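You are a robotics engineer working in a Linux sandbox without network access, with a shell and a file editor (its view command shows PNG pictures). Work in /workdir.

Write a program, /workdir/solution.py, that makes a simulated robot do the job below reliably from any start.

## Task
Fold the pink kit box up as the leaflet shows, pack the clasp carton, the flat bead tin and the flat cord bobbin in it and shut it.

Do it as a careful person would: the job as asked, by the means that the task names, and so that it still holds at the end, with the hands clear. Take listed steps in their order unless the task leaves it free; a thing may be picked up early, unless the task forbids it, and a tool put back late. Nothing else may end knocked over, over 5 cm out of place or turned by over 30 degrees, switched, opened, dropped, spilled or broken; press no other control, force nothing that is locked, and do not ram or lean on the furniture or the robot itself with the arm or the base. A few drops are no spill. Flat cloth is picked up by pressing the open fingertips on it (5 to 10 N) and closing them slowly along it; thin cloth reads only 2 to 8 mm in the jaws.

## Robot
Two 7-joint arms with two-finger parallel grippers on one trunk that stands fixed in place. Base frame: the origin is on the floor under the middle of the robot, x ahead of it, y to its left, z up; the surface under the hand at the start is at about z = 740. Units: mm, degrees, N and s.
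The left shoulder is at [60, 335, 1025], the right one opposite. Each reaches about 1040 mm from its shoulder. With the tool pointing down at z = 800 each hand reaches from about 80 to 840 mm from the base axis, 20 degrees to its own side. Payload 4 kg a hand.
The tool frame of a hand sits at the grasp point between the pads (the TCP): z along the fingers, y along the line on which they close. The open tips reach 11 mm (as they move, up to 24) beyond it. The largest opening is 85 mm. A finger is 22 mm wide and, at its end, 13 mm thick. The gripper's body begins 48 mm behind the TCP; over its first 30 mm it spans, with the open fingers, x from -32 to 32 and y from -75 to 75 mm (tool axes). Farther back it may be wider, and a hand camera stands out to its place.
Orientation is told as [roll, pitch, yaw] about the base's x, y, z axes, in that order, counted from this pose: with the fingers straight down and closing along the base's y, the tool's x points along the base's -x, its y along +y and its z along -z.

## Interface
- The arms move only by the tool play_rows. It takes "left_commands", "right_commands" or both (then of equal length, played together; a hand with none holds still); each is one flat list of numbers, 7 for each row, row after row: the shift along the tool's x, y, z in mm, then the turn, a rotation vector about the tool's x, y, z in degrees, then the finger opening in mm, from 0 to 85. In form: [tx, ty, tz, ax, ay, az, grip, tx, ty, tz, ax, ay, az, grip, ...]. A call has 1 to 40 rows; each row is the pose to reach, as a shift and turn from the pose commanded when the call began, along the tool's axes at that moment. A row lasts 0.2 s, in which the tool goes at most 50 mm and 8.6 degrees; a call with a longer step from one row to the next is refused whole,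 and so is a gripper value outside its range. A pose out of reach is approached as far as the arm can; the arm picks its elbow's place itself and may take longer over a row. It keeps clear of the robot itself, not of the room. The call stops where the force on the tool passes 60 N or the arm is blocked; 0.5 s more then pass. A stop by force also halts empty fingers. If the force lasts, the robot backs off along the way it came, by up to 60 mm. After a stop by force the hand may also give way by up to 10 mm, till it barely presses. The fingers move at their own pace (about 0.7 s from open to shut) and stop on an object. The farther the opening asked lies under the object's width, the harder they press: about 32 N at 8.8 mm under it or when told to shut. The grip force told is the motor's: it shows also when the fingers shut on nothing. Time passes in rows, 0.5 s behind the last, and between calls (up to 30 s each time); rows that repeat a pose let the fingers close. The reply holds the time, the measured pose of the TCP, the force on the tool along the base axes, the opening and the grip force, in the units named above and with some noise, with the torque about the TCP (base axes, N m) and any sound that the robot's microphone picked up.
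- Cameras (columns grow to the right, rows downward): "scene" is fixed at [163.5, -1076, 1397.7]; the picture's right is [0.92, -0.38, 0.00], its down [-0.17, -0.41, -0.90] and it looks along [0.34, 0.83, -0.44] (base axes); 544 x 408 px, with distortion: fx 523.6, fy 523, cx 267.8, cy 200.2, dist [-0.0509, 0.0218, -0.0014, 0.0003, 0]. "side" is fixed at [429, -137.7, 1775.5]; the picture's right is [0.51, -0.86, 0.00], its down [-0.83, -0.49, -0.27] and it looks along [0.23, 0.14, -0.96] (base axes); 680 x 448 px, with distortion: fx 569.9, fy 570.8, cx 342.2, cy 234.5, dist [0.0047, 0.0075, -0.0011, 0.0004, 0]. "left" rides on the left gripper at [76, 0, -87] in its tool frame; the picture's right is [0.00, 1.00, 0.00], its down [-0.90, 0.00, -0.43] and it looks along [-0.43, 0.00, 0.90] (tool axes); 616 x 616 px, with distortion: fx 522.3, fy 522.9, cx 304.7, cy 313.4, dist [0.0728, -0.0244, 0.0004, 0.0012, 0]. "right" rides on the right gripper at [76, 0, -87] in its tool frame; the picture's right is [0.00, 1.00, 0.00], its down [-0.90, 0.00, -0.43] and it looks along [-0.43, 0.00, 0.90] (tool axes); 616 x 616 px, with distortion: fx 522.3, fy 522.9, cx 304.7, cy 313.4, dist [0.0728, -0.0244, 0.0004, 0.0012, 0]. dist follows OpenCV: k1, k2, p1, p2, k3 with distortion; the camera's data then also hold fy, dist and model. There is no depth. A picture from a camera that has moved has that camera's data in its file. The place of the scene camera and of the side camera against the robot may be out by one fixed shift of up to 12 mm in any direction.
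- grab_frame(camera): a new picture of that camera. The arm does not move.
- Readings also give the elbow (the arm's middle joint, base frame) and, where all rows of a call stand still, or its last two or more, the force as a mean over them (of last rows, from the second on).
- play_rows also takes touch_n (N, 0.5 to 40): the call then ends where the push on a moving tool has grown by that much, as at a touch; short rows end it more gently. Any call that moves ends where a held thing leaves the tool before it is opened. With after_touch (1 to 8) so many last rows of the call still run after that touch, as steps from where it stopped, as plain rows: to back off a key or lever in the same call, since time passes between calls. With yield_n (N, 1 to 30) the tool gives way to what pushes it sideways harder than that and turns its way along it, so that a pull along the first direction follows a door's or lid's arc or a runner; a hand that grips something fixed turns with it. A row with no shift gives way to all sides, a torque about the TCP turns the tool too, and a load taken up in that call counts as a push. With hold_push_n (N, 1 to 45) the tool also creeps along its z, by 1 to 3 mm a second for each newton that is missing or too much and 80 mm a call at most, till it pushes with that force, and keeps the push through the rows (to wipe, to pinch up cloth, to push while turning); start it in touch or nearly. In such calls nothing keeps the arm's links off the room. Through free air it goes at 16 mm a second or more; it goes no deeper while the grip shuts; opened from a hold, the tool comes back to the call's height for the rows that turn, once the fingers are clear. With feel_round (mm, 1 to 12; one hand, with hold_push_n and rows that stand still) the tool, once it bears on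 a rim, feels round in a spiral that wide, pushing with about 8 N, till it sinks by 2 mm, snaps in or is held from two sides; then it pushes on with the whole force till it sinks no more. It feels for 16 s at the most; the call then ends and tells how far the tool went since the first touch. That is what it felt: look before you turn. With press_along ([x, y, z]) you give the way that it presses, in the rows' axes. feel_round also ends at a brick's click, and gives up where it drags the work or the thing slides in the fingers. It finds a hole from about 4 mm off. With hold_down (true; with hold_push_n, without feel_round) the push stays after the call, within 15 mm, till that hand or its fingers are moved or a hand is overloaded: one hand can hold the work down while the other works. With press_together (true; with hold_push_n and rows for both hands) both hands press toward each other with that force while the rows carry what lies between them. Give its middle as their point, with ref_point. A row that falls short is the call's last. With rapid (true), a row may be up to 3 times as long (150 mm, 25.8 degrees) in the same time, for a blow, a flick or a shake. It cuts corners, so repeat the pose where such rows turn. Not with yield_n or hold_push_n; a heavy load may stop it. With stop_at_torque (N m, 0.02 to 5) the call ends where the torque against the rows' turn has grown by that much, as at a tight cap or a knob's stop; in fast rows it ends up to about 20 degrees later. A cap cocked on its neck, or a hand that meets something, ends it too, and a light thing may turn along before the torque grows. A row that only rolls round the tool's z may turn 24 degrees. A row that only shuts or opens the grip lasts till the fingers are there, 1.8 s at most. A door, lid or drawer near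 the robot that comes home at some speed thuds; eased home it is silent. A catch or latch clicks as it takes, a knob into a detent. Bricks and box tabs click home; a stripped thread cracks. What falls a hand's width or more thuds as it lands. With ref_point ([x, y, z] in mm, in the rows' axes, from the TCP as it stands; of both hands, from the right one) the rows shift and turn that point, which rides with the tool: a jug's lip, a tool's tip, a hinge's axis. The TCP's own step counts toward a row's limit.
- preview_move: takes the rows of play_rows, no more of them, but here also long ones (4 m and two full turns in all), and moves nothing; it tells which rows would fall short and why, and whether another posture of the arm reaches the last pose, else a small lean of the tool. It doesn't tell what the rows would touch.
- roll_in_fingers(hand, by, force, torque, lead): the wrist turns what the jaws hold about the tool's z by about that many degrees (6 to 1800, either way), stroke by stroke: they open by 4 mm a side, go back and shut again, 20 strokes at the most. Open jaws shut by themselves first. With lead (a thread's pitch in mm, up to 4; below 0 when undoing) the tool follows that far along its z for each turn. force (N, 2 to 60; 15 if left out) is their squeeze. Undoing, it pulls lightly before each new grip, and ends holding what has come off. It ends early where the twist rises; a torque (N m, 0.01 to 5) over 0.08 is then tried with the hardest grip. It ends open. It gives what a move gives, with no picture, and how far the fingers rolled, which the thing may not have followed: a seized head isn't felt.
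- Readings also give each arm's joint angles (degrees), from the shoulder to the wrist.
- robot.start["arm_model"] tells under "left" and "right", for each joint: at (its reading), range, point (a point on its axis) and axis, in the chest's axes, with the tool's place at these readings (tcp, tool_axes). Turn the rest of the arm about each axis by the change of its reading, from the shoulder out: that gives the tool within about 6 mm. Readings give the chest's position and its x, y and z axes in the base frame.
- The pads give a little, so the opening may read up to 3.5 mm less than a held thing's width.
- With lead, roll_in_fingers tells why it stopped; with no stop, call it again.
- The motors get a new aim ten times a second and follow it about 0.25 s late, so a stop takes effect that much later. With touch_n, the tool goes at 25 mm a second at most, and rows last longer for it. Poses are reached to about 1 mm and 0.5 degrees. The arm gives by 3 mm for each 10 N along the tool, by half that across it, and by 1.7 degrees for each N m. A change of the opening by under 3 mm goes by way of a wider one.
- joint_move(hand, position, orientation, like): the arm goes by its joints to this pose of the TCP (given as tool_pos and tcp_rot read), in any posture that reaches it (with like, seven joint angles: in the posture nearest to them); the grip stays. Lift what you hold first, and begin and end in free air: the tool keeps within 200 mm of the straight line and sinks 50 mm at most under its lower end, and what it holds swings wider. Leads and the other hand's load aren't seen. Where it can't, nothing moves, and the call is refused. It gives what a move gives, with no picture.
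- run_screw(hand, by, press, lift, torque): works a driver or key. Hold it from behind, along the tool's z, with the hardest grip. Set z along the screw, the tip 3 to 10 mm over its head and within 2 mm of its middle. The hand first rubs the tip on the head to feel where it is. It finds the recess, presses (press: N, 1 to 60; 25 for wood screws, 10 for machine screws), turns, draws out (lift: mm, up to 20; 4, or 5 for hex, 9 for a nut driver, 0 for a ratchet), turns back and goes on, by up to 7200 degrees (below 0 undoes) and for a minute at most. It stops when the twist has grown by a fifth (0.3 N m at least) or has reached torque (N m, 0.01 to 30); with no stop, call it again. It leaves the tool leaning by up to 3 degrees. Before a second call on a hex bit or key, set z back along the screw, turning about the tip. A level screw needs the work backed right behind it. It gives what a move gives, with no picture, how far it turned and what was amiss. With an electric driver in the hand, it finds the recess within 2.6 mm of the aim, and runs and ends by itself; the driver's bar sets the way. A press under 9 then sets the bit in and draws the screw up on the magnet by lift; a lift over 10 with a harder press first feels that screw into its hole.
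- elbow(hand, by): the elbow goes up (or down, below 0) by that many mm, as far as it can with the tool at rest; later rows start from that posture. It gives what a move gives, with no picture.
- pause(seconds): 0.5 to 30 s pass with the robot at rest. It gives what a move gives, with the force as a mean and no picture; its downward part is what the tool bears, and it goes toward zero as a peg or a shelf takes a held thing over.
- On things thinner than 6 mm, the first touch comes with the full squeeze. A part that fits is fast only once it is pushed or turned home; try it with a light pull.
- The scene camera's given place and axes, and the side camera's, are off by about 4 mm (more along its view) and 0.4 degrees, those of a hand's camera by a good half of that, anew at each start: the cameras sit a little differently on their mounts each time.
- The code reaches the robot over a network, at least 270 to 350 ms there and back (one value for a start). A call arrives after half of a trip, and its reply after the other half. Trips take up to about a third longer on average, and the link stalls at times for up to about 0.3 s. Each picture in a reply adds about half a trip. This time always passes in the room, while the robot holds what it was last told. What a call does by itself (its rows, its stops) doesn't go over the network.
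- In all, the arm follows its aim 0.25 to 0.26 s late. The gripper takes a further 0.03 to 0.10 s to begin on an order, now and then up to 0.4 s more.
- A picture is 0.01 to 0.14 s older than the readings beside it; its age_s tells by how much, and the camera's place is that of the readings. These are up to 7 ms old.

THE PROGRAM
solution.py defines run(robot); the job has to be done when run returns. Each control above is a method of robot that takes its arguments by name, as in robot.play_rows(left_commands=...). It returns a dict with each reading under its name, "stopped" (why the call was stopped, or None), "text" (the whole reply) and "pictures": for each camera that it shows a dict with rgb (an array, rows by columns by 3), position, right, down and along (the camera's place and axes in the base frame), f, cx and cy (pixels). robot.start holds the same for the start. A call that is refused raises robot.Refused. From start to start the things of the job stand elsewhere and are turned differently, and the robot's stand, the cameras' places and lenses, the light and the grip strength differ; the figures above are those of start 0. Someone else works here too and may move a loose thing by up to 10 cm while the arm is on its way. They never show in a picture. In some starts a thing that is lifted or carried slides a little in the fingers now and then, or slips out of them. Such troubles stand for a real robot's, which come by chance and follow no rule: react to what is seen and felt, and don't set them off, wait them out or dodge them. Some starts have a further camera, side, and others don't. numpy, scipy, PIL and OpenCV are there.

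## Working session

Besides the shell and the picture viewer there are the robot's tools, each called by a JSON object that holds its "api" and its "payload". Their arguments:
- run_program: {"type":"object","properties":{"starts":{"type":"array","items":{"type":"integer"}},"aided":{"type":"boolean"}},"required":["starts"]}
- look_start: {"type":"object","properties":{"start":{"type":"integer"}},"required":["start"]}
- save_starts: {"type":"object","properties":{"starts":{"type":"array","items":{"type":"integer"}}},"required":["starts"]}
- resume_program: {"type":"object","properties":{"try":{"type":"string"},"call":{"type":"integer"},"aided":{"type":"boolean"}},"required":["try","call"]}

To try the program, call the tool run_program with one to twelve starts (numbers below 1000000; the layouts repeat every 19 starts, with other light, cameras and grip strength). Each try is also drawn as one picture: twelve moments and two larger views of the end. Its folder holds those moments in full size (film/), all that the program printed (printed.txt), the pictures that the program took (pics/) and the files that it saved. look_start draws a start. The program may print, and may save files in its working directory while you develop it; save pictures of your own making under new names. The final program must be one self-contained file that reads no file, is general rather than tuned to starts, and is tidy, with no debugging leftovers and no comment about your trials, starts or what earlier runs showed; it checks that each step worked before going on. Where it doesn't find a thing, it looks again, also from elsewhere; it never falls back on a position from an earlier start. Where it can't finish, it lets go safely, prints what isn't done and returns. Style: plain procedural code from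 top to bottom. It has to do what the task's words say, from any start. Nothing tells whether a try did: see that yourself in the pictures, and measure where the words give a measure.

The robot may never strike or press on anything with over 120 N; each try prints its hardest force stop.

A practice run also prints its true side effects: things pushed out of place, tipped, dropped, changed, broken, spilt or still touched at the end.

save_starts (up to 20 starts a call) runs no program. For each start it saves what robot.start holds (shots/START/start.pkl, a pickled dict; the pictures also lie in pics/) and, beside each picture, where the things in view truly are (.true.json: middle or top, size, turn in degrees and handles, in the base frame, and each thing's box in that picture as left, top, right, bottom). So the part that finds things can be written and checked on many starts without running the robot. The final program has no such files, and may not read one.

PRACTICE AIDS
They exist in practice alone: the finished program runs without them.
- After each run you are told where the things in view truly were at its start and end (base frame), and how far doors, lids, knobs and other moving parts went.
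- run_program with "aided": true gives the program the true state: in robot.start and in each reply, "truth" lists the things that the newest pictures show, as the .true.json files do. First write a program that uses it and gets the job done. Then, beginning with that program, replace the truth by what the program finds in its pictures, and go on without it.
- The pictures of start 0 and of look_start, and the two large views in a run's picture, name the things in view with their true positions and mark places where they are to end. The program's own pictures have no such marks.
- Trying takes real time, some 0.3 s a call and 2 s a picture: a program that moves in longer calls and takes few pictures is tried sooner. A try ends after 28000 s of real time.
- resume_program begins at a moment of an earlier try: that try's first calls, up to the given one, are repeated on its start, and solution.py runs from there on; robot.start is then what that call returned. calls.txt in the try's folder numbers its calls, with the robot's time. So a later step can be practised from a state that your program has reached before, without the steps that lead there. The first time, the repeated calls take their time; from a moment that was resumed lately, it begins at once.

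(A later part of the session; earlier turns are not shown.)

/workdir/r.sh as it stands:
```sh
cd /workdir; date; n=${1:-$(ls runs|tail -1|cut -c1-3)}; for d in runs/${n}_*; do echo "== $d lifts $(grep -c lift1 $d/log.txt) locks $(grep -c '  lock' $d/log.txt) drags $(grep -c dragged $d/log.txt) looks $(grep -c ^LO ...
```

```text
truly, parts that move: pink kit box right lid wing turns from 90 (shut) to 0 (open) degrees: 0 at the start, 0 to 166.2 on the way, 91.8 at the end; pink kit box right back ear turns from 90 (shut) to 0 (open) degrees: 0 at the start, -25.4 to 160.6 on the way, 89.5 at the end; pink kit box lid turns from 90 (shut) to 0 (open) degrees: -0 at the start, -1.3 to 91.6 on the way, 91.5 at the end; pink kit box right outer wall turns from 90 (shut) to 0 (open) degrees: -0 at the start, -1.1 to 90.7 on the way, 89.6 at the end; pink kit box right wall top turns from 90 (shut) to 0 (open) degrees: 0 at the start, -1.1 to 94 on the way, 88.8 at the end; pink kit box back wall turns from 90 (shut) to 0 (open) degrees: -0 at the start, -0 to 147.2 on the way, 91 at the end; pink kit box right inner wall turns from 90 (shut) to 0 (open) degrees: 0 at the start, -0.1 to 109.3 on the way, 90.6 at the end; pink kit box left front ear turns from 90 (shut) to 0 (open) degrees: -0 at the start, -28 to 162.6 on the way, 89.5 at the end
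Done: the box is folded, packed and shut.

start 38: the program ran to its end; ended at 1237 s after 459 calls; force stops 0; side effects: none; picture: runs/050_start38/film.png
truly, at the start (base frame, mm): pink kit box middle [551.0, 30.0, 741.0], turned -54.0 degrees; clasp carton middle [720.0, -357.0, 748.0], turned 116.0 degrees; pink kit box inside top [554.0, 33.0, 743.0], turned -54.0 degrees; flat bead tin middle [783.0, -52.0, 748.0], turned 27.0 degrees; flat cord bobbin middle [715.0, 315.0, 748.0], turned 113.0 degrees; pink kit box right front ear middle [547.0, -113.0, 741.0], turned to -0.0 degrees (shut 90.0, open 0.0); pink kit box left inner wall middle [432.0, 195.0, 741.0], turned to 0.0 degrees (shut 90.0, open 0.0); pink kit box left wall top middle [454.0, 165.0, 741.0], turned to 0.0 degrees (shut 90.0, open 0.0); pink kit box left outer wall middle [476.0, 134.0, 741.0], turned to -0.0 degrees (shut 90.0, open 0.0); pink kit box left front ear middle [414.0, 72.0, 741.0], turned to -0.0 degrees (shut 90.0, open 0.0); pink kit box left back ear middle [555.0, 174.0, 741.0], turned to 0.0 degrees (shut 90.0, open 0.0); pink kit box right inner wall middle [670.0, -134.0, 741.0], turned to 0.0 degrees (shut 90.0, open 0.0); pink kit box right wall top middle [648.0, -104.0, 741.0], turned to 0.0 degrees (shut 90.0, open 0.0); pink kit box right outer wall middle [626.0, -74.0, 741.0], turned to -0.0 degrees (shut 90.0, open 0.0); pink kit box front wall middle [480.0, -21.0, 741.0], turned to 0.0 degrees (shut 90.0, open 0.0); pink kit box left lid wing middle [630.0, 220.0, 741.0], turned to 0.0 degrees (shut 90.0, open 0.0)
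truly, at the end (base frame, mm): pink kit box middle [458.0, 25.0, 741.0], turned -90.0 degrees; clasp carton middle [431.0, 24.0, 751.0], turned -90.0 degrees; pink kit box inside top [462.0, 25.0, 743.0], turned -90.0 degrees; flat bead tin middle [484.0, -30.0, 751.0], turned 23.0 degrees; flat cord bobbin middle [483.0, 41.0, 751.0], turned 110.0 degrees; pink kit box left wall top middle [458.0, 115.0, 811.0], turned to 90.4 degrees (shut 90.0, open 0.0); pink kit box right wall top middle [459.0, -65.0, 811.0], turned to 87.5 degrees (shut 90.0, open 0.0); pink kit box left outer wall middle [458.0, 118.0, 776.0], turned to 89.6 degrees (shut 90.0, open 0.0); pink kit box right outer wall middle [459.0, -69.0, 776.0], turned to 89.6 degrees (shut 90.0, open 0.0); pink kit box left lid wing middle [460.0, 105.0, 783.0], turned to 93.4 degrees (shut 90.0, open 0.0); pink kit box right lid wing middle [460.0, -57.0, 783.0], turned to 90.8 degrees (shut 90.0, open 0.0); pink kit box left front ear middle [428.0, 115.0, 775.0], turned to 89.5 degrees (shut 90.0, open 0.0); pink kit box right front ear middle [428.0, -65.0, 775.0], turned to 89.6 degrees (shut 90.0, open 0.0); pink kit box left inner wall middle [458.0, 111.0, 777.0], turned to 89.1 degrees (shut 90.0, open 0.0); pink kit box right inner wall middle [459.0, -62.0, 777.0], turned to 91.9 degrees (shut 90.0, open 0.0); pink kit box left back ear middle [487.0, 115.0, 774.0], turned to 89.5 degrees (shut 90.0, open 0.0)
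truly, parts that move: pink kit box right front ear turns from 90 (shut) to 0 (open) degrees: -0 at the start, -28.1 to 160 on the way, 89.6 at the end; pink kit box left inner wall turns from 90 (shut) to 0 (open) degrees: 0 at the start, -0.2 to 110 on the way, 89.1 at the end; pink kit box left wall top turns from 90 (shut) to 0 (open) degrees: 0 at the start, -1 to 94.2 on the way, 90.4 at the end; pink kit box left outer wall turns from 90 (shut) to 0 (open) degrees: -0 at the start, -1 to 90.8 on the way, 89.6 at the end; pink kit box left front ear turns from 90 (shut) to 0 (open) degrees: -0 at the start, -28.1 to 168.7 on the way, 89.5 at the end; pink kit box left back ear turns from 90 (shut) to 0 (open) degrees: 0 at the start, -24.2 to 160.4 on the way, 89.5 at the end; pink kit box right inner wall turns from 90 (shut) to 0 (open) degrees: 0 at the start, 0 to 108.8 on the way, 91.9 at the end; pink kit box right wall top turns from 90 (shut) to 0 (open) degrees: 0 at the start, -1.1 to 94.4 on the way, 87.5 at the end
Backing out: the thing slipped out of the fingers
Done: the box is folded, packed and shut.
```

```bash
cd /workdir && cp solution.py dev/sol_050.py; sh r.sh 050 6 | sed 's/ lfe=.* lwt/ lwt/; s/ rfe=.* rwt/ rwt/'; grep -v "^   J" runs/050_start63/log.txt | tail -42 | cut -c1-190
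```

```text
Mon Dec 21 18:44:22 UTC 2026
== runs/050_start38 lifts 4 locks 4 drags 2 looks 21 unw 0
PRINT Backing out: the thing slipped out of the fingers
END #459 t1236 x=458 y=25 y=-90 f=89 b=91 lid=92 t=88 lwt=90 liw=89 lw=93 rwt=88 riw=92 rw=91
== runs/050_start53 lifts 4 locks 2 drags 4 looks 23 unw 0
END #464 t1232 x=461 y=24 y=-91 f=89 b=91 lid=92 t=88 lwt=86 liw=93 lw=92 rwt=89 riw=91 rw=92
== runs/050_start58 lifts 4 locks 2 drags 2 looks 21 unw 0
END #450 t1212 x=463 y=26 y=-90 f=89 b=91 lid=92 t=88 lwt=87 liw=92 lw=92 rwt=86 riw=93 rw=91
== runs/050_start60 lifts 4 locks 2 drags 1 looks 21 unw 1
PRINT Backing out: the thing slipped out of the fingers
END #466 t1258 x=479 y=20 y=-92 f=89 b=91 lid=92 t=88 lwt=87 liw=92 lw=92 rwt=87 riw=93 rw=92
== runs/050_start61 lifts 5 locks 3 drags 1 looks 20 unw 0
END #459 t1185 x=468 y=21 y=-88 f=91 b=88 lid=94 t=85 lwt=90 liw=90 lw=91 rwt=86 riw=94 rw=90
== runs/050_start62 lifts 4 locks 2 drags 2 looks 21 unw 0
END #450 t1197 x=465 y=24 y=-93 f=89 b=91 lid=92 t=88 lwt=88 liw=92 lw=93 rwt=87 riw=92 rw=90
== runs/050_start63 lifts 3 locks 0 drags 2 looks 9 unw 0
LOOK back #110 t259 n582 s0.09 NONE
LOOK back #113 t274 n1148 s-0.03 NONE
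LOOK back #116 t290 n1522 s0.01 NONE
PRINT Stopped, because the box could not be made out. Not done: folding the box up, packing the clasp carton, packing the flat bead tin, packing the flat cord bobbin, shu
END #116 t290 x=455 y=25 y=-91 f=77 b=29 lid=6 t=1 lwt=0 liw=-0 lw=4 rwt=1 riw=0 rw=0
== runs/050_start67 lifts 4 locks 2 drags 1 looks 20 unw 0
END #460 t1214 x=459 y=18 y=-89 f=89 b=91 lid=92 t=88 lwt=87 liw=93 lw=92 rwt=89 riw=90 rw=93
== runs/050_start69 lifts 4 locks 4 drags 1 looks 20 unw 0
LOOK lid #410 t1119 n677 s0.71 [454.   4. -91.] err [-0.6  0.1  0.1] b=91/91 lid=85/91 MISMATCH
END #437 t1203 x=456 y=5 y=-92 f=89 b=91 lid=92 t=88 lwt=84 liw=96 lw=92 rwt=82 riw=97 rw=90
== runs/050_start70 lifts 5 locks 2 drags 2 looks 21 unw 0
END #445 t1152 x=454 y=23 y=-90 f=89 b=91 lid=92 t=88 lwt=90 liw=90 lw=90 rwt=90 riw=89 rw=90
== runs/050_start73 lifts 4 locks 2 drags 2 looks 21 unw 0
LOOK lid #431 t1127 n797 s0.69 [455.  17. -91.] err [ 0.6  0.1 -0.7] b=90/91 lid=97/83 MISMATCH
END #458 t1210 x=457 y=17 y=-92 f=89 b=91 lid=92 t=88 lwt=84 liw=95 lw=90 rwt=88 riw=91 rw=91
== runs/050_start74 lifts 4 locks 3 drags 2 looks 22 unw 0
END #489 t1303 x=463 y=26 y=-92 f=90 b=91 lid=92 t=88 lwt=81 liw=98 lw=92 rwt=91 riw=88 rw=93
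blank [16.  10.   1.6]
    hold [0.4 0.4 8.4]
    hold [ 0.5  0.2 12.8]
    hold [ 2.3 -1.1 16.6]
  dragged #43 t86 | r [123.4   0.7   2.1] F[ 3  4 15] g80.9 |  box [-2  7  1] -1 t0
    !! left tool
LOOK blank #49 t94 n287 s0.70 [459.  22. -91.] err [-2.   1.1 -0. ] 
blank [-3.1  4.  -1. ]
LOOK calib #55 t106 n1049 s0.87 [459.  22. -91.] err [-0.8  0.3  0.4] 
    hold [ 1.9 -0.5 19. ]
    hold [ 2.1  0.9 25.4]
    hold [ 1.   2.2 26.6]
    hold [ 2.2  4.  29.3]
  F held #62 t131 | l [  39.9 -144.5    6.1] F[0 1 0] | r [11.5 40.2  2. ] F[ 2  4 29] g85.8 |  box [0 1 1] -0 t0
    tip #63 t133 | l [  41.3 -141.1   -0.2] F[ 0 -1  0] |  box [0 1 1] -0 t0
    feel 2.0 #64 t135 | l [  40.5 -133.2   -1.1] F[-1  0 -1] |  box [0 1 1] -0 t0
    feel 5.0 #65 t136 | l [  40.6 -133.1   -1.1] F[ 0 -7  0] |  box [0 1 2] -0 t0
    push 8.6 #66 t138 | l [  41.3 -132.6   -1. ] F[ -2 -12   4] |  box [0 1 2] -0 t0
  lift1 #67 t141 | l [  42.7 -119.4   38.8] F[  1 -14   5] | fw=35 box [-1  2  1] -0 t0
  F 45 #69 t147 | l [  41.6 -115.    32.4] F[ 1 -6  2] | r [11.5 40.1  2.1] F[ 1  6 29] g85.9 | fw=42 box [0 1 2] -0 t0
  F pressed #70 t155 | l [ 49.6 -17.   35.5] F[ 0 -4  9] | r [11.6 40.   2. ] F[ 1  5 29] g85.9 | fw=147 lfe=-28 rfe=-28 box [0 1 1] -0 t0
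LOOK front #80 t180 n642 s0.88 [459.  22. -91.] err [-0.4  0.5  0. ] f=84/84 
    hold [ 2.1  0.4 16.9]
    hold [ 2.  -3.3 23.7]
    hold [ 3.1 -3.7 27. ]
    hold [ 0.3 -0.3 27.8]
  held #87 t195 | l [232.3 200.1 148.9] F[0 0 0] | r [ -1.1 -11.8   4.1] F[ 0  0 28] g85.6 | fw=84 lfe=-12 rfe=-12 box [-1  0  1] -0 t0
    tip #89 t198 | l [103.8 228.6   0.1] F[0 1 3] |  box [-1  0  1] -0 t0
    feel 2.0 #90 t200 | l [106.1 224.7   0.2] F[-1  7  1] |  box [-1  0  1] -0 t0
    push 3.9 #91 t201 | l [107.2 224.   -0. ] F[-1  7  0] |  box [-1 -1  1] -0 t0
  lift1 #92 t207 | l [104.7 171.7 110.9] F[-1  0  1] | bw=6 lid=4 box [-1 -1  1] 1 t0
    tip #94 t212 | l [105.3 229.3  -0. ] F[0 1 1] |  box [-1 -1  1] 1 t0
    feel 2.0 #95 t213 | l [106.1 222.6   0.2] F[-1  3  0] |  box [-1 -1  1] 1 t0
    push 6.7 #96 t215 | l [107.5 221.2   0.8] F[1 9 1] |  box [-1 -2  1] 1 t0
  lift1 #97 t220 | l [107.1 171.1 107.8] F[ 3  4 -1] | bw=38 lid=12 llw=18 tf=-6 box [-1 -1  1] 1 t0
  under #99 t227 | l [ 70.3 246.1  10.1] F[-1  0  0] | bw=13 lid=6 llw=5 tf=-2 box [-1 -1  1] 1 t0
  100 #100 t232 | l [ 65.2  28.6 194.1] F[0 1 1] | bw=90 lid=17 tf=1 box [-1 -1  1] 1 t0
LOOK back #110 t259 n582 s0.09 NONE
LOOK back #113 t274 n1148 s-0.03 NONE
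LOOK back #116 t290 n1522 s0.01 NONE
PRINT Stopped, because the box could not be made out. Not done: folding the box up, packing the clasp carton, packing the flat bead tin, packing the flat cord bobbin, shutting the box.
END #116 t290 x=455 y=25 y=-91 f=77 b=29 lid=6 t=1 lfe=-12 lbe=0 low=0 lwt=0 liw=-0 lw=4 rfe=-12 rbe=0 row=0 rwt=1 riw=0 rw=0
```

View /workdir/runs/050_start63/film.png

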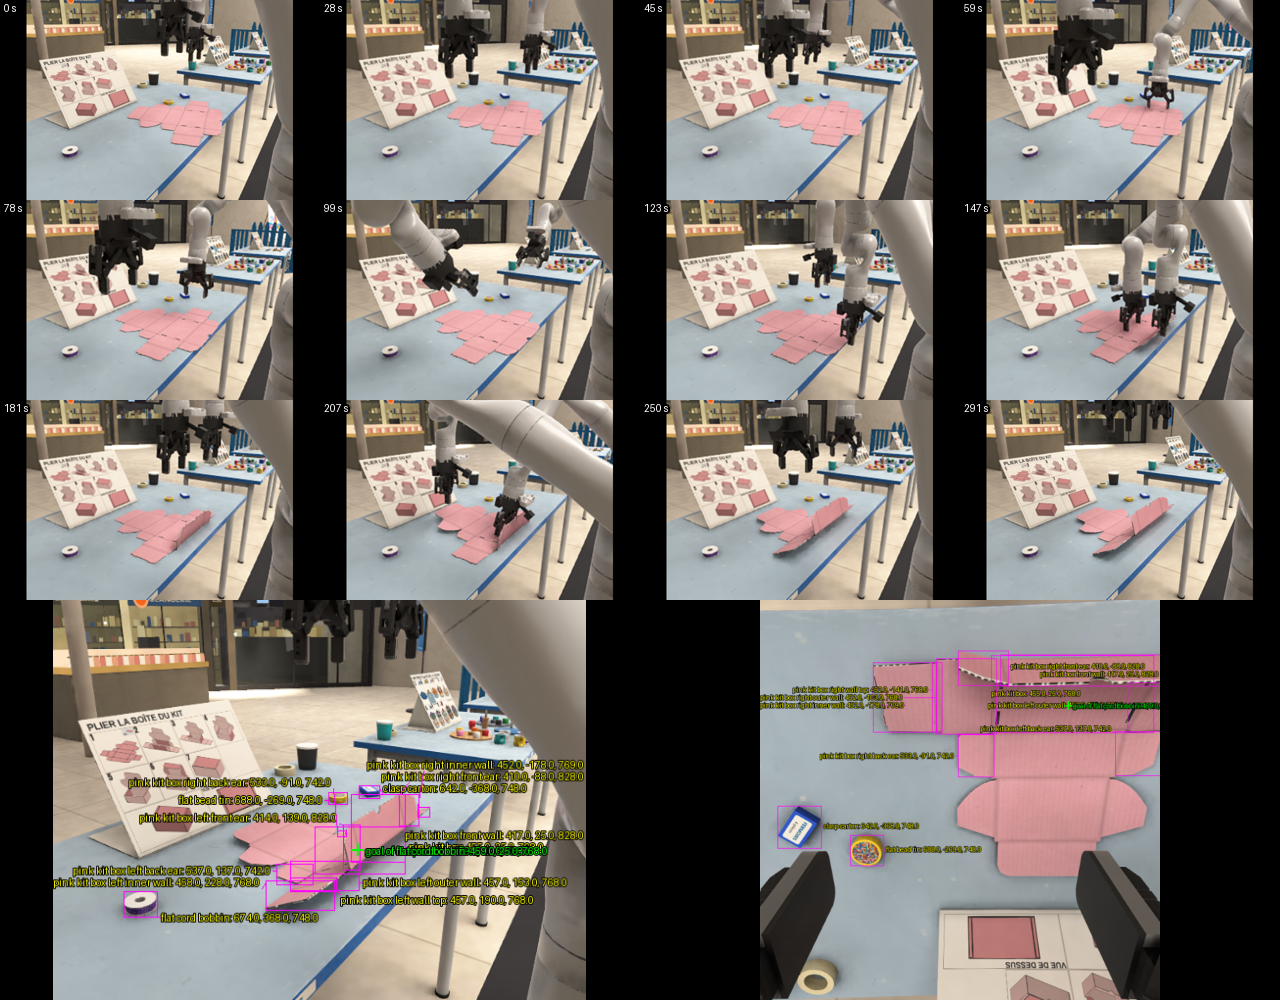

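```bash
cd /workdir && wc -l src/*.py && cat src/1_motion.py
```

```text
  289 src/1_motion.py
  336 src/2_vision.py
  125 src/3_look.py
  380 src/4_fold.py
  244 src/5_items.py
  106 src/6_main.py
   68 src/dbg.py
 1548 total
"""Folds the pink kit box, packs the three things in it and shuts it.

Hand poses are given in the frame of the box: u runs from its middle towards the side of the hand
that is meant, v towards the lid and w up from the table. So one path serves either hand.
Lengths are in mm, angles in degrees and forces in N. The job itself is at the end of the file.
"""
import re

import cv2
import numpy as np
from scipy.spatial.transform import Rotation

HANDS = ('left', 'right')
OTHER = {'left': 'right', 'right': 'left'}
SIDE = {'left': -1, 'right': 1}
DOWN = np.diag([-1.0, 1.0, -1.0])
SHOULDER = np.array([60.0, 335.0, 1025.0])
TABLE = 740.0
TRIES = 4

CARTON, TIN, BOBBIN = ITEMS = 'clasp carton', 'flat bead tin', 'flat cord bobbin'
WIDTH = {CARTON: 56, TIN: 50, BOBBIN: 50}
CARTON_BREADTH = 38
COLOUR = {CARTON: 'blue', TIN: 'yellow', BOBBIN: 'white'}

# What is known of the robot and the work; begin() lists the entries.
state = {}


class Blocked(Exception):
    """A move did not go as planned; the step can be tried again."""


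class Unfinished(Exception):
    """The job cannot be carried on."""


# ---------------------------------------------------------------- poses

def sin(angle):
    return np.sin(np.radians(angle))


def cos(angle):
    return np.cos(np.radians(angle))


def turn(vector):
    return Rotation.from_rotvec(np.asarray(vector, float), degrees=True).as_matrix()


def turn_vector(matrix):
    return Rotation.from_matrix(matrix).as_rotvec(degrees=True)


def tip_length(grip):
    """How far the fingertips reach beyond the TCP at this opening."""
    return float(np.interp(grip, [0, 15, 30, 45, 60, 72, 85], [23.9, 24.2, 23.7, 22.1, 19.4, 16.2, 11.1]))


def pose(u, v, w, lean_u=0, lean_v=0, cam=270, grip=0, rows=1):
    """The point between the fingertips, the lean of the hand, the side its camera is on (0 outward,
    90 towards the lid, 180 inward, 270 towards the robot), the opening and the fewest rows to get there."""
    return [u, v, w, lean_u, lean_v, cam, grip, rows]


def shifted(q, u=0, v=0, w=0):
    return pose(q[0] + u, q[1] + v, q[2] + w, *q[3:7])


def ready(cam, grip=0):
    """A pose beside the box and above everything, from which the steps set out."""
    return pose(230, -20, 200, 0, 0, cam, grip)


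def to_base(hand, q):
    """Place and axes of the TCP for a pose."""
    s = SIDE[hand]
    axes = state['axes'] @ turn([-q[4], s * q[3], 0]) @ turn([0, 0, 270 + s * (q[5] - 90)]) @ DOWN
    return state['origin'] + state['axes'] @ [s * q[0], q[1], q[2]] - axes[:, 2] * tip_length(q[6]), axes


def from_base(hand, place, axes, grip, cam_near):
    """The pose for a place and axes of the TCP."""
    s = SIDE[hand]
    local = state['axes'].T @ axes
    up = -local[:, 2]
    flat = np.hypot(up[0], up[1])
    lean = up[:2] / max(flat, 1e-9) * np.degrees(np.arctan2(flat, up[2]))
    x = turn([lean[1], -lean[0], 0]) @ local[:, 0]
    cam = cam_near + (np.degrees(np.arctan2(x[1], s * x[0])) - cam_near + 180) % 360 - 180
    tip = state['axes'].T @ (place + axes[:, 2] * tip_length(grip) - state['origin'])
    return np.array([s * tip[0], tip[1], tip[2], s * lean[0], lean[1], cam, grip])


def in_reach(hand, q):
    place, axes = to_base(hand, q)
    wrist = place - 310 * axes[:, 2]
    return np.linalg.norm(wrist - SHOULDER * [1, -SIDE[hand], 1]) < 722


def within_reach(hand, q):
    """The pose, leant towards the robot as far as the arm needs it."""
    q = list(q)
    while q[4] > -45 and not in_reach(hand, q):
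        q[4] -= 3
    return q


def set_frame(centre, yaw):
    state.update(origin=np.array([centre[0], centre[1], TABLE]), yaw=yaw, axes=turn([0, 0, yaw]))
    for hand in HANDS:
        q = state['pose', hand]
        state['pose', hand] = from_base(hand, *state['aim', hand], q[6], q[5])


def in_frame(x, y, yaw=0):
    u, v, _ = state['axes'].T @ ([x, y, TABLE] - state['origin'])
    return np.array([u, v, (yaw - state['yaw'] + 180) % 360 - 180])


# ---------------------------------------------------------------- feeling and moving

def reading(hand, name):
    return state['reply'][hand + '_' + name]


def measured(hand):
    axes = Rotation.from_euler('xyz', reading(hand, 'tcp_rot'), degrees=True).as_matrix() @ DOWN
    return np.array(reading(hand, 'tool_pos'), float), axes


def where(hand):
    return from_base(hand, *measured(hand), reading(hand, 'grip_width'), state['pose', hand][5])


def force(hand):
    return state['axes'].T @ reading(hand, 'ft_force') * [SIDE[hand], 1, 1]


def expand(hand, path, step):
    """Cuts a path into rows; a plain number in it stands for so many rows at rest."""
    q = state['pose', hand]
    rows = []
    for point in path:
        if np.isscalar(point):
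            rows += [q] * point
            continue
        goal = np.array(point[:7], float)
        count = int(point[7]) if len(point) > 7 else 1
        while True:
            part = [q + (goal - q) * i / count for i in range(count + 1)]
            places, axes = map(np.array, zip(*[to_base(hand, x) for x in part]))
            shifts = np.linalg.norm(np.diff(places, axis=0), axis=1)
            turns = np.degrees(Rotation.from_matrix(axes[1:] @ axes[:-1].transpose(0, 2, 1)).magnitude())
            excess = max(shifts.max() / step, turns.max() / 8.4)
            if excess <= 1:
                break
            count = max(count + 1, int(count * excess))
        grip = q[6]
        for x in part[1:-1]:
            # The gripper makes a detour over changes of under 3 mm.
            if abs(x[6] - grip) >= 3.5 and abs(x[6] - goal[6]) >= 3.5:
                grip = x[6]
            x[6] = grip
        rows += part[1:]
        q = goal
    return rows


def play(rows, options):
    commands = {}
    for hand in rows:
        start, start_axes = state['aim', hand]
        flat = []
        for q in rows[hand]:
            place, axes = to_base(hand, q)
            flat += [*(start_axes.T @ (place - start)), *turn_vector(start_axes.T @ axes), q[6]]
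        commands[hand + '_commands'] = [round(float(x), 3) for x in flat]
    try:
        state['reply'] = state['robot'].play_rows(**commands, **options)
    except state['robot'].Refused as refusal:
        raise Blocked(f'a move was refused: {refusal}')
    note(state['reply'])
    state['clicks'] += state['reply']['text'].count('click')
    return state['reply']


def move(paths, step=45, **options):
    """Plays the paths of one or both hands. Returns False if a touch that was asked for ended them."""
    rows = {hand: expand(hand, path, step) for hand, path in paths.items()}
    count = max(len(x) for x in rows.values())
    rows = {hand: x + [x[-1]] * (count - len(x)) for hand, x in rows.items()}
    for first in range(0, count, 40):
        reply = play({hand: x[first:first + 40] for hand, x in rows.items()}, options)
        row = re.search(r'stopped in row (\d+)', reply['text'])
        last = min(first + (int(row.group(1)) if row else 40), count) - 1
        for hand in rows:
            state['pose', hand] = rows[hand][last]
            state['aim', hand] = to_base(hand, rows[hand][last])
        fell_short = 'out of reach' in reply['text']
        if not reply['stopped'] and not fell_short:
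            continue
        # After a stop the robot counts from where the hands are, so a holding hand has to press anew.
        holder = None if state['holder'] in rows else state['holder']
        for hand in HANDS:
            q = state['pose', hand]
            state['aim', hand] = measured(hand)
            if hand != holder:
                state['pose', hand] = from_base(hand, *measured(hand), q[6], q[5])
        lost = 'left the tool' in reply['text']
        if lost and state['carrier']:
            raise Blocked('the thing slipped out of the fingers')
        if not lost and ('touch_n' not in options or fell_short):
            raise Blocked(reply['stopped'] or 'a pose was out of reach')
        if holder:
            move({holder: [2]})
        return lost and move({hand: x[last:] for hand, x in rows.items()}, step, **options)
    return True


def hold(hand, q, newton, pull=(0, 0), above=85, feel=False):
    """Presses the fingertips down on the card at a pose, so that it stays while the other hand works."""
    q = np.array(q, float)
    if feel:
        move({hand: [shifted(q, w=above), 1]})
        move({hand: [shifted(q, w=-4)]}, touch_n=5)
        q[2] = max(q[2], where(hand)[2])
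    else:
        move({hand: [shifted(q, w=above), shifted(q, w=8), shifted(q, w=2), 1]})
    q[:3] += [0.05 * newton, -0.1 * newton, -0.33 * newton]
    for _ in range(4):
        move({hand: [q, 2]}, step=6)
        error = force(hand) - [-pull[0], -pull[1], newton]
        log('    hold', force(hand))
        if np.abs(error).max() < 2.5:
            break
        q[:3] += error / [2.2, 2.2, 3.0]
    state.update(holder=hand, held_at=measured(hand)[0])
    if force(hand)[2] < 0.6 * newton:
        raise Blocked('the holding hand found nothing to press on')


def follow_holder():
    """Shifts the frame by as much as the holding hand, and the card with it, has given way."""
    now = measured(state['holder'])[0]
    set_frame(state['origin'] + now - state['held_at'], state['yaw'])
    state['held_at'] = now


def let_go(hand, height=95):
    state['holder'] = None
    q = state['pose', hand].copy()
    q[:3] = where(hand)[:3]
    move({hand: [[*q, 2], shifted(q, w=12), shifted(q, w=30), shifted(q, w=height)]})


def withdraw():
    """Sets down what is carried, eases the fingers open and backs the hands out along their own axes."""
    carrier = state['carrier']
    state.update(holder=None, carrier=None)
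    for hand in HANDS:
        try:
            q = state['pose', hand]
            if hand == carrier and reading(hand, 'grip_width') > q[6] + 4:
                if q[2] > 75:
                    q = pose(270, -10, q[2], 0, 0, *q[5:7])
                    move({hand: [q]}, step=30)
                move({hand: [shifted(q, w=2 - q[2])]}, touch_n=4)
            q = where(hand)
            if q[2] < 260:
                q[6] = np.clip(q[6] + 12, 0, 85)
                back = state['axes'].T @ measured(hand)[1][:, 2] * [-SIDE[hand], -1, -1]
                way_out = [within_reach(hand, shifted(q, *(back * far))) for far in (10, 30, 60, 100)]
                move({hand: [q, 3, *way_out]})
        except Blocked as trouble:
            print('While backing out:', trouble)


def attempt(step, *arguments):
    """Does a step; if it is blocked, backs out of it and returns False."""
    try:
        step(*arguments)
    except Blocked as trouble:
        print('Backing out:', trouble)
        st('BLOCKED')
        withdraw()
        return False
    return True
```

```bash
cd /workdir && cat src/4_fold.py
```

```text
# ---------------------------------------------------------------- holding the box

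ON_FLAP = pose(172, 0, 3, 15, 0, 0, 80)
ON_RIM = pose(96.5, 0, 68.5, 21, 0, 0, 72)
ON_FLOOR = pose(0, -24, 4.9, 0, -10, 270, 72)
OVER_FLOOR = [shifted(ON_FLOOR, v=-26, w=150), shifted(ON_FLOOR, v=-14, w=85)]


def hold_rim(hand):
    move({hand: [ready(0, 72), pose(200, -10, 160, 20, 0, 0, 72)]})
    hold(hand, ON_RIM, 24, (-3, 0))
    st('rim', hand)


def hold_floor(hand):
    move({hand: [ready(270, 72), pose(180, -70, 170, 0, -10, 270, 72), *OVER_FLOOR]})
    hold(hand, ON_FLOOR, 25, above=40, feel=True)
    st('floor', hand)


def leave_floor(hand):
    let_go(hand, 30)
    move({hand: [*OVER_FLOOR[::-1], pose(220, -60, 170, 0, -10, 270, 72)]})


# ---------------------------------------------------------------- front wall, back wall and ears
# The card springs back, so each crease is bent well beyond the angle at which it is to stay.

def lift_edge(hand, edge, newton, top, stride):
    """Lifts a panel off the table by pushing a fingertip against its edge; returns how deep it pushes.

    edge(angle, push) is the pose at that edge with the panel raised by the angle."""
    for extra, depth in ((0, 0.8), (3, 0), (-2, -0.4)):
        low = -1.0
        move({hand: [edge(0, -5, height=low, rows=2), 2]})
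        low += np.clip(force(hand)[2] / 2.2 - where(hand)[2] - depth, -3, 3)
        st('  tip', hand)
        push, felt = -1.0, 0
        while felt < 3.5:
            push += 3
            if push > 12:
                raise Blocked('the edge of the card was not felt')
            move({hand: [edge(0, push, height=low, rows=2), 2]})
            felt = np.hypot(*force(hand)[:2])
            st('  feel %.1f' % push, hand)
        push += (newton + extra - felt) / 2.2
        move({hand: [edge(0, push, height=low, rows=2), 1]})
        st('  push %.1f' % push, hand)
        move({hand: [edge(a, push, height=low if a < 7 else -1) for a in range(stride, top + 1, stride)]})
        st('lift1', hand)
        if np.linalg.norm(force(hand)) > 2.5:
            return push
        move({hand: [edge(top, -12), edge(12, -9), edge(0, -7, height=5)]})
    raise Blocked('the edge of the card slid off the finger')


def front_edge(angle, push, drop=0, height=-1.0, rows=1):
    r = 68.3 - push
    v, w = -65 - r * cos(angle) - 1.5 * sin(angle), max(r * sin(angle) - drop, 0) + height
    return pose(42, v, w, np.interp(angle, [45, 100], [0, 35]), 0, 270, rows=rows)


def on_front(angle):
    return pose(50, -65 - 56 * cos(angle) - 1.5 * sin(angle), 6.1 + 56 * sin(angle) - 1.5 * cos(angle), 35, 0, 270)


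def raise_front(hand):
    """Lifts the front wall by its edge, takes it anew higher up the finger and presses it over."""
    other = OTHER[hand]
    move({hand: [ready(270), pose(150, -130, 150), front_edge(0, -9, height=70), front_edge(0, -8, height=5)],
          other: [ready(90, 85), pose(120, 60, 150, 0, 0, 90, 85)]})
    hold(other, pose(12, 40, 3, 0, 4, 90, 85), 32, (0, -5))
    st('F held')
    if state['box']['front'] < 12:
        push = lift_edge(hand, front_edge, 15, 42, 3)
        follow_holder()
        move({hand: [front_edge(30, push - 3), front_edge(20, -8)]})
    move({hand: [front_edge(0, -8, height=1), 1, front_edge(11, 6, 12, 1, 3),
                 *[front_edge(a, 6, 12, 1) for a in range(14, 46, 3)]]})
    st('F 45')
    move({hand: [front_edge(a, 3, 12, 1) for a in range(50, 91, 5)] + [on_front(a) for a in range(95, 157, 6)] + [20]})
    st('F pressed')
    move({hand: [on_front(a) for a in range(145, 60, -15)] + [pose(150, -130, 120, 20)]})
    let_go(other, 150)


def wing_edge(angle, push, height=-1.0, rows=1):
    slant = np.degrees(np.arctan(0.376 * cos(angle)))
    r = 160 - push * 1.07
    u, v = 102 + 11 * sin(slant), 54 + 11 * cos(slant) + r * cos(angle)
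    return pose(u, v, r * sin(angle) + height, 0, 0, 270 - slant, rows=rows)


def under_lid(angle, u=66):
    w = 1.5 + 195 * sin(angle) - 21 * cos(min(angle, 90)) + 8 * sin(max(angle - 90, 0))
    return pose(u, 54 + 195 * cos(angle) + 9 * sin(angle), max(11, w), 60, -6 * max(cos(angle), 0), 180)


def on_back(angle, r=58, u=0, lean=0):
    w = 1.5 + r * sin(angle) - 1.5 * cos(angle) + 11 * sin(lean)
    return pose(u, 61.5 + r * cos(angle) + 1.5 * sin(angle), w, lean, 0, 180)


def lift_back(hand):
    """Lifts the lid by the edge of its wing, gets a finger under it and swings it up with the back wall."""
    other = OTHER[hand]
    move({hand: [ready(260), pose(230, 200, 150, 0, 0, 260)],
          other: [ready(270, 85), pose(20, -20, 160, 0, -10, 270, 85)]})
    hold(other, pose(0, -12, 3, 0, -12, 270, 85), 28, (0, 3))
    st('held')
    if state['box']['back'] < 10:
        move({hand: [wing_edge(0, -7, 60), wing_edge(0, -7, 5)]})
        push = lift_edge(hand, wing_edge, 11, 46, 2)
        way_down = [wing_edge(a, push) for a in (38, 30, 22)]
        move({hand: [*way_down, wing_edge(16, -10), pose(120, 256, 45, 20, -6, 200)]}, step=20)
    else:
        move({hand: [pose(180, 256, 60, 30, -6, 200), under_lid(0, 160)]})
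    move({hand: [under_lid(0, 110), 1, under_lid(0, 70), 1]}, step=20)
    st('under', hand)
    move({hand: [under_lid(a) for a in range(5, 101, 5)]})
    st('100', hand)
    move({hand: [under_lid(a) for a in range(96, 25, -10)] + [under_lid(26, 180), pose(230, 180, 180, 40, 0, 180)]})
    let_go(other, 150)


def crease_back(hand):
    """Swings the lid over the box, slides down to the back wall and presses that over."""
    other = OTHER[hand]
    move({hand: [ready(180), pose(230, 180, 180, 40, 0, 180), under_lid(20, 180)], other: [ready(0, 80)]})
    hold(other, ON_FLAP, 30)
    st('flap')
    move({hand: [*[under_lid(a) for a in range(20, 131, 10)],
                 on_back(128, 160, 40, 30), on_back(128, 120, 20, 10), on_back(128),
                 *[on_back(a) for a in range(135, 156, 4)], 25]})
    st('pressed')
    move({hand: [on_back(140), on_back(125), on_back(120, 120, 20, 10), on_back(115, 160, 40, 30),
                 *[under_lid(a) for a in range(110, 60, -10)], under_lid(70, 130), pose(220, 60, 200, 30, 0, 200)]})
    let_go(other)


# Each point: how far out from the ear's crease, how far in from its wall, height, lean, opening and rows.
EAR_REACH = [(120, -34, 70, 50, 45), (70, -34, 25, 58, 45), (40, -34, 16, 58, 45)]
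EAR_START = [(42, -4, 16, 58, 45, 4), (38, 16, 16, 58, 45, 3), (20, 28, 16, 58, 45, 3)]
EAR_SWEEP = [(45, 2, 24, 62, 45, 2), (48, 2, 39, 74, 45), (24, 24, 39, 74, 45, 3), (5, 27, 39, 74, 45, 2),
             (-6, 27, 39, 74, 45, 2), (-8, 27, 39, 74, 30), (-8, 27, 39, 74, 30), (-24, 24, 39, 74, 26, 3)]
EAR_PINCH = [(-28, 11, 39, 74, 13, 4), (-28, 11, 39, 74, 13, 12)]
EAR_LEAVE = [(-22, 26, 39, 74, 29, 3), (10, 27, 39, 74, 29, 3), (100, 20, 60, 60, 45), (100, 20, 60, 60, 45)]


def at_ear(end, out, inward, w, lean, grip, rows=1):
    return pose(90 + out, end * (57 - inward + grip / 2), w, lean, 0, 180, grip, rows)


def fold_ears(hand):
    """Sweeps each ear on this side inward and pinches it against its wall."""
    other = OTHER[hand]
    move({hand: [ready(180, 45)], other: [ready(0, 80)]})
    hold(other, ON_FLAP, 30)
    for end, name in ((-1, ' front ear'), (1, ' back ear')):
        if state['box'][hand + name] < 70:
            move({hand: [pose(250, end * 80, 170, 45, 0, 180, 45)] + [at_ear(end, *point) for point in EAR_REACH]})
            for path in (EAR_START, EAR_SWEEP, EAR_PINCH, EAR_LEAVE):
                move({hand: [at_ear(end, *point) for point in path]})
                st('ear', hand)
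    let_go(other)


# ---------------------------------------------------------------- side walls
# From here on a hand over the box leans towards the robot, so that its wrist passes the standing lid.

def flap_end(angle, push, height=-1.0, rows=1):
    r = 69.3 - push
    return pose(176.7 + r * cos(angle), 0, r * sin(angle) + height, 0, 0, 0, rows=rows)


def under_flap(angle):
    r = np.interp(angle, [2, 20, 45, 70], [137, 125, 114, 108])
    w = 1.5 + r * sin(angle) - 1.5 * cos(angle) - 4.6 + 6 * (angle < 4)
    return pose(93 + r * cos(angle) + 1.5 * sin(angle) + 10, -5, w, 25, 0, 0)


def raise_side(hand):
    """Lifts a side flap by its end, gets a finger under it and stands it up."""
    other = OTHER[hand]
    over_base = pose(0, -10, 150, 0, -10, 270, 60)
    move({hand: [ready(0), pose(260, -20, 130, 0, 0, 0), flap_end(0, -9, 70), flap_end(0, -7, 5)],
          other: [ready(270, 60), pose(100, -30, 180, 0, -10, 270, 60), over_base]})
    hold(other, pose(0, 3, 4.9, 0, -10, 270, 60), 25, (-3, 0))
    st('S held')
    if state['box'][hand + ' outer wall'] < 8:
        push = lift_edge(hand, flap_end, 9, 48, 3)
        move({hand: [flap_end(36, push - 2.5), flap_end(24, -8)]})
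    move({hand: [pose(252, -5, 7, 25, 0, 0), 1] + [under_flap(a) for a in range(2, 30, 2)]})
    st('S 30', hand)
    move({hand: [under_flap(a) for a in range(30, 99, 4)] + [12]})
    st('S 94', hand)
    move({hand: [*[under_flap(a) for a in range(86, 20, -10)],
                 pose(260, -10, 70, 20, 0, 0), pose(260, -20, 170, 0, 0, 0)]})
    let_go(other, 85)
    move({other: [over_base, pose(120, -40, 200, 0, 0, 270, 60)]})


def inner_finger(u, w, lean=20, grip=60, rows=1):
    half = grip / 2 + 4
    return pose(u + half * cos(lean), -5, w - half * sin(lean), lean, -5, 270, grip, rows)


def over_wall(angle, r, rows=1):
    """The inner finger on the inner wall, r from its crease, with that wall turned in by the angle from upright."""
    top = np.clip(angle - 35, 0, 90)
    lean = np.interp(angle, [0, 90, 140], [20, 12, 0])
    out = 1.5 + 4 * abs(cos(angle + lean))
    u = 93 - 6.5 * sin(top) - r * sin(angle) + out * cos(angle)
    w = 71 + 6.5 * cos(top) + r * cos(angle) + out * sin(angle)
    grip = (np.interp(angle, [0, 90, 140], [160, 125, 95.5]) - u - 4) / cos(lean)
    return inner_finger(u, w, lean, min(grip, 60), rows)


def at_wall(u, w, grip=0, rows=1):
    return pose(u, -5, w, 0, -5, 270, grip, rows)


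def astride_wall(grip, w, rows=2):
    return at_wall(min(95.5 - grip / 2, 89.7), w, grip, rows)


def lock_side(hand):
    """Pinches the inner wall against the outer one and strokes it down till its tabs click into their slots."""
    state['clicks'] = 0
    for harder in range(7):
        move({hand: [astride_wall(20, 27), astride_wall(15, 26), astride_wall(max(3.5 - harder, 0), 26), 4]})
        st('pinch %.0f' % reading(hand, 'gripper_force'), hand)
        if reading(hand, 'grip_width') < 11.5:
            move({hand: [astride_wall(7, 26, 1), 3, astride_wall(7, 19), astride_wall(7, 12), 4]})
        st('lock %.0f' % reading(hand, 'gripper_force'), hand)
        if state['clicks']:
            state['clicked'].add(hand)
            break
    move({hand: [astride_wall(12, 22), astride_wall(24, 30)]})


def move_alike(hands, path, step=45):
    move(dict.fromkeys(hands, path), step)


def roll_sides(hands):
    """Rolls the inner walls over the ears and locks them; two hands keep the box in place between them."""
    holder = OTHER[hands[0]] if len(hands) == 1 else None
    if holder:
        hold_rim(holder)
    move_alike(hands, [ready(270, 60), inner_finger(215, 160), inner_finger(215, 95)])
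    st('R start')
    move_alike(hands, [inner_finger(180, 100), inner_finger(140, 116), inner_finger(101, 120), over_wall(0, 18)], 10)
    st('R up')
    move_alike(hands, [over_wall(a, 17) for a in range(10, 81, 10)] + [1])
    st('R 80')
    move_alike(hands, [over_wall(a, 17) for a in range(90, 131, 10)] + [3])
    st('R 130')
    move_alike(hands, [over_wall(a, r, 2) for a, r in ((128, 26), (132, 36), (140, 46), (150, 47), (160, 47))] + [1])
    st('R 160')
    for hand in hands:
        lock_side(hand)
    if state['clicked'].issuperset(hands):
        move_alike(hands, [at_wall(90, 30, 28), 2, at_wall(90, 87, 28, 4), 2])
        st('risen')
        move_alike(hands, [at_wall(89, 87), 3, at_wall(89, 74), at_wall(88.5, 63, rows=5), 3])
        st('press top')
        move_alike(hands, [at_wall(89, 93, rows=4), 1, pose(200, -40, 150, rows=5)])
    else:
        # A wall that is not locked would hook a rising finger, so the hands go back the way they came.
        move_alike(hands, [over_wall(a, 47) for a in range(150, 20, -15)] + [inner_finger(90, 150), ready(270, 60)])
    if holder:
        let_go(holder, 60)


# ---------------------------------------------------------------- wings, tuck flap and lid

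def at_wing(out, inward, grip, rows=1):
    return pose(82 + out, 65 - inward + grip / 2, 122, 75, 0, 180, grip, rows)


def fold_wing(hand):
    """Sweeps the wing on this side inward and pinches it against the lid."""
    move({hand: [ready(200, 45)], OTHER[hand]: [ready(270, 72)]})
    hold_floor(OTHER[hand])
    move({hand: [pose(240, 0, 170, 40, 0, 200, 45), at_wing(110, -32, 45), at_wing(48, -32, 45)]})
    move({hand: [at_wing(48, 0, 45), at_wing(40, 24, 45), at_wing(22, 38, 45)]}, step=8)
    st('wing 1')
    move({hand: [at_wing(3, 38, 45), at_wing(-6, 37, 45), at_wing(-8, 37, 40), at_wing(-26, 30, 32)]}, step=8)
    st('wing 2')
    move({hand: [at_wing(-26, 20, 22, 2), at_wing(-26, 9.5, 10.5, 3), 8]})
    st('wing 3', hand)
    move({hand: [at_wing(-26, 30, 32, 3), at_wing(-10, 37, 40, 2), at_wing(25, 37, 40, 3), at_wing(110, 20, 45),
                 pose(240, 0, 190, 30, 0, 180, 45)]})
    leave_floor(OTHER[hand])


def at_tuck(angle, grip, u=62, rows=1):
    return pose(u, 69 - 36 * sin(angle), 174.5 + 36 * cos(angle), 90, 0, angle, grip, rows)


def crease_tuck(hand):
    """Grips the tuck flap from the side and rolls it forward about its crease."""
    hold_floor(OTHER[hand])
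    back, lid = state['box']['back'], state['box']['lid']
    astride = [shifted(at_tuck(0, 60, u), v=69 * cos(back) + 141 * cos(back + lid) - 15) for u in (170, 62)]
    move({hand: [pose(240, 20, 230, 20, 0, 0, 60), pose(220, 60, 220, 60, 0, 0, 60), *astride, 1,
                 at_tuck(0, 0, rows=4), 2]})
    st('tuck grip')
    move({hand: [at_tuck(a, 0) for a in range(5, 96, 5)] + [3]})
    st('tuck roll')
    move({hand: [*[at_tuck(a, 0) for a in range(90, 49, -8)], at_tuck(50, 25), 2, at_tuck(50, 25, 170),
                 pose(240, 30, 230, 20, 0, 20, 45)]})
    leave_floor(OTHER[hand])


def front_finger(v, w, lean=0, rows=1):
    return pose(0, v + 29 * cos(lean), w - 29 * sin(lean), 0, lean, 0, 58, rows)


def on_tuck(lid, tuck, reach=42):
    """The front finger on the tuck flap, so far from its crease; the lid's angle counts from upright."""
    hinge = np.interp(lid, [-6, 15], [61, 58.5])
    v = hinge - 105 * sin(lid) - reach * sin(lid + tuck) + 1.5 * cos(lid + tuck)
    w = 70.3 + 105 * cos(lid) + reach * cos(lid + tuck) + 1.5 * sin(lid + tuck)
    return front_finger(v, w, np.interp(lid, [38, 57, 65], [0, -14, -20]))


def tuck_in(hand):
    """One finger bends the tuck flap and leads it in behind the front wall; the other pushes the lid after it."""
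    hold_rim(OTHER[hand])
    lid, tuck = state['box']['back'] + state['box']['lid'] - 90, state['box']['tuck']
    bent = min(lid + 3, 46)
    first = on_tuck(lid, tuck, 50)
    move({hand: [pose(220, 20, 260, 0, 0, 0, 58), shifted(first, w=260 - first[2]), shifted(first, w=16), 1]})
    move({hand: [on_tuck(*x) for x in np.linspace([lid, tuck, 50], [bent, 105, 42], 9)] + [1]})
    st('tuck down')
    move({hand: [on_tuck(a, 106) for a in np.arange(bent, 48, 4)]})
    st('lid 46')
    for bend in (108, 114, 120):
        if force(OTHER[hand])[2] < 10:
            raise Blocked('the holding hand slid off the side wall')
        move({hand: [on_tuck(a, bend) for a in (49, 52, 54, 56, 58, 60, 62, 63)] + [2]})
        st('lid 63')
        if force(hand)[2] < 7 and force(hand)[1] > -4.5:
            break
        move({hand: [on_tuck(a, bend) for a in (58, 53, 48)]})
    else:
        raise Blocked('the tuck flap did not pass behind the front wall')
    move({hand: [front_finger(-54, 74, -19), front_finger(-56, 73, -15), front_finger(-57, 73, -10), 1]})
    st('guide')
    move({hand: [front_finger(-58, 73, -5), front_finger(-60, 72), front_finger(-66, 70),
                 front_finger(-70, 65, rows=3), 5]})
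    st('lid shut')
    move({hand: [front_finger(-70, w) for w in (75, 85, 105)] + [3]}, step=5)
    st('lid free', hand)
    let_go(OTHER[hand], 60)


def on_lid(w, rows=1):
    return pose(0, -36, w, cam=0, rows=rows)


def before_front(v, w, rows=1):
    return pose(28, v, w, 0, -10, 0, rows=rows)


def press_square(hand):
    """Presses the lid home and the front wall upright."""
    hold_rim(OTHER[hand])
    move({hand: [ready(0), on_lid(160), on_lid(100), on_lid(61, 8), 5]})
    st('press', hand)
    move({hand: [on_lid(90, 4), before_front(-82, 90), 1, before_front(-82, 59, 2), 1]})
    move({hand: [before_front(-60, 59, 8), 4]})
    st('front')
    move({hand: [before_front(-80, 59, 3), before_front(-80, 130)]})
    st('front free', hand)
    let_go(OTHER[hand], 60)
```

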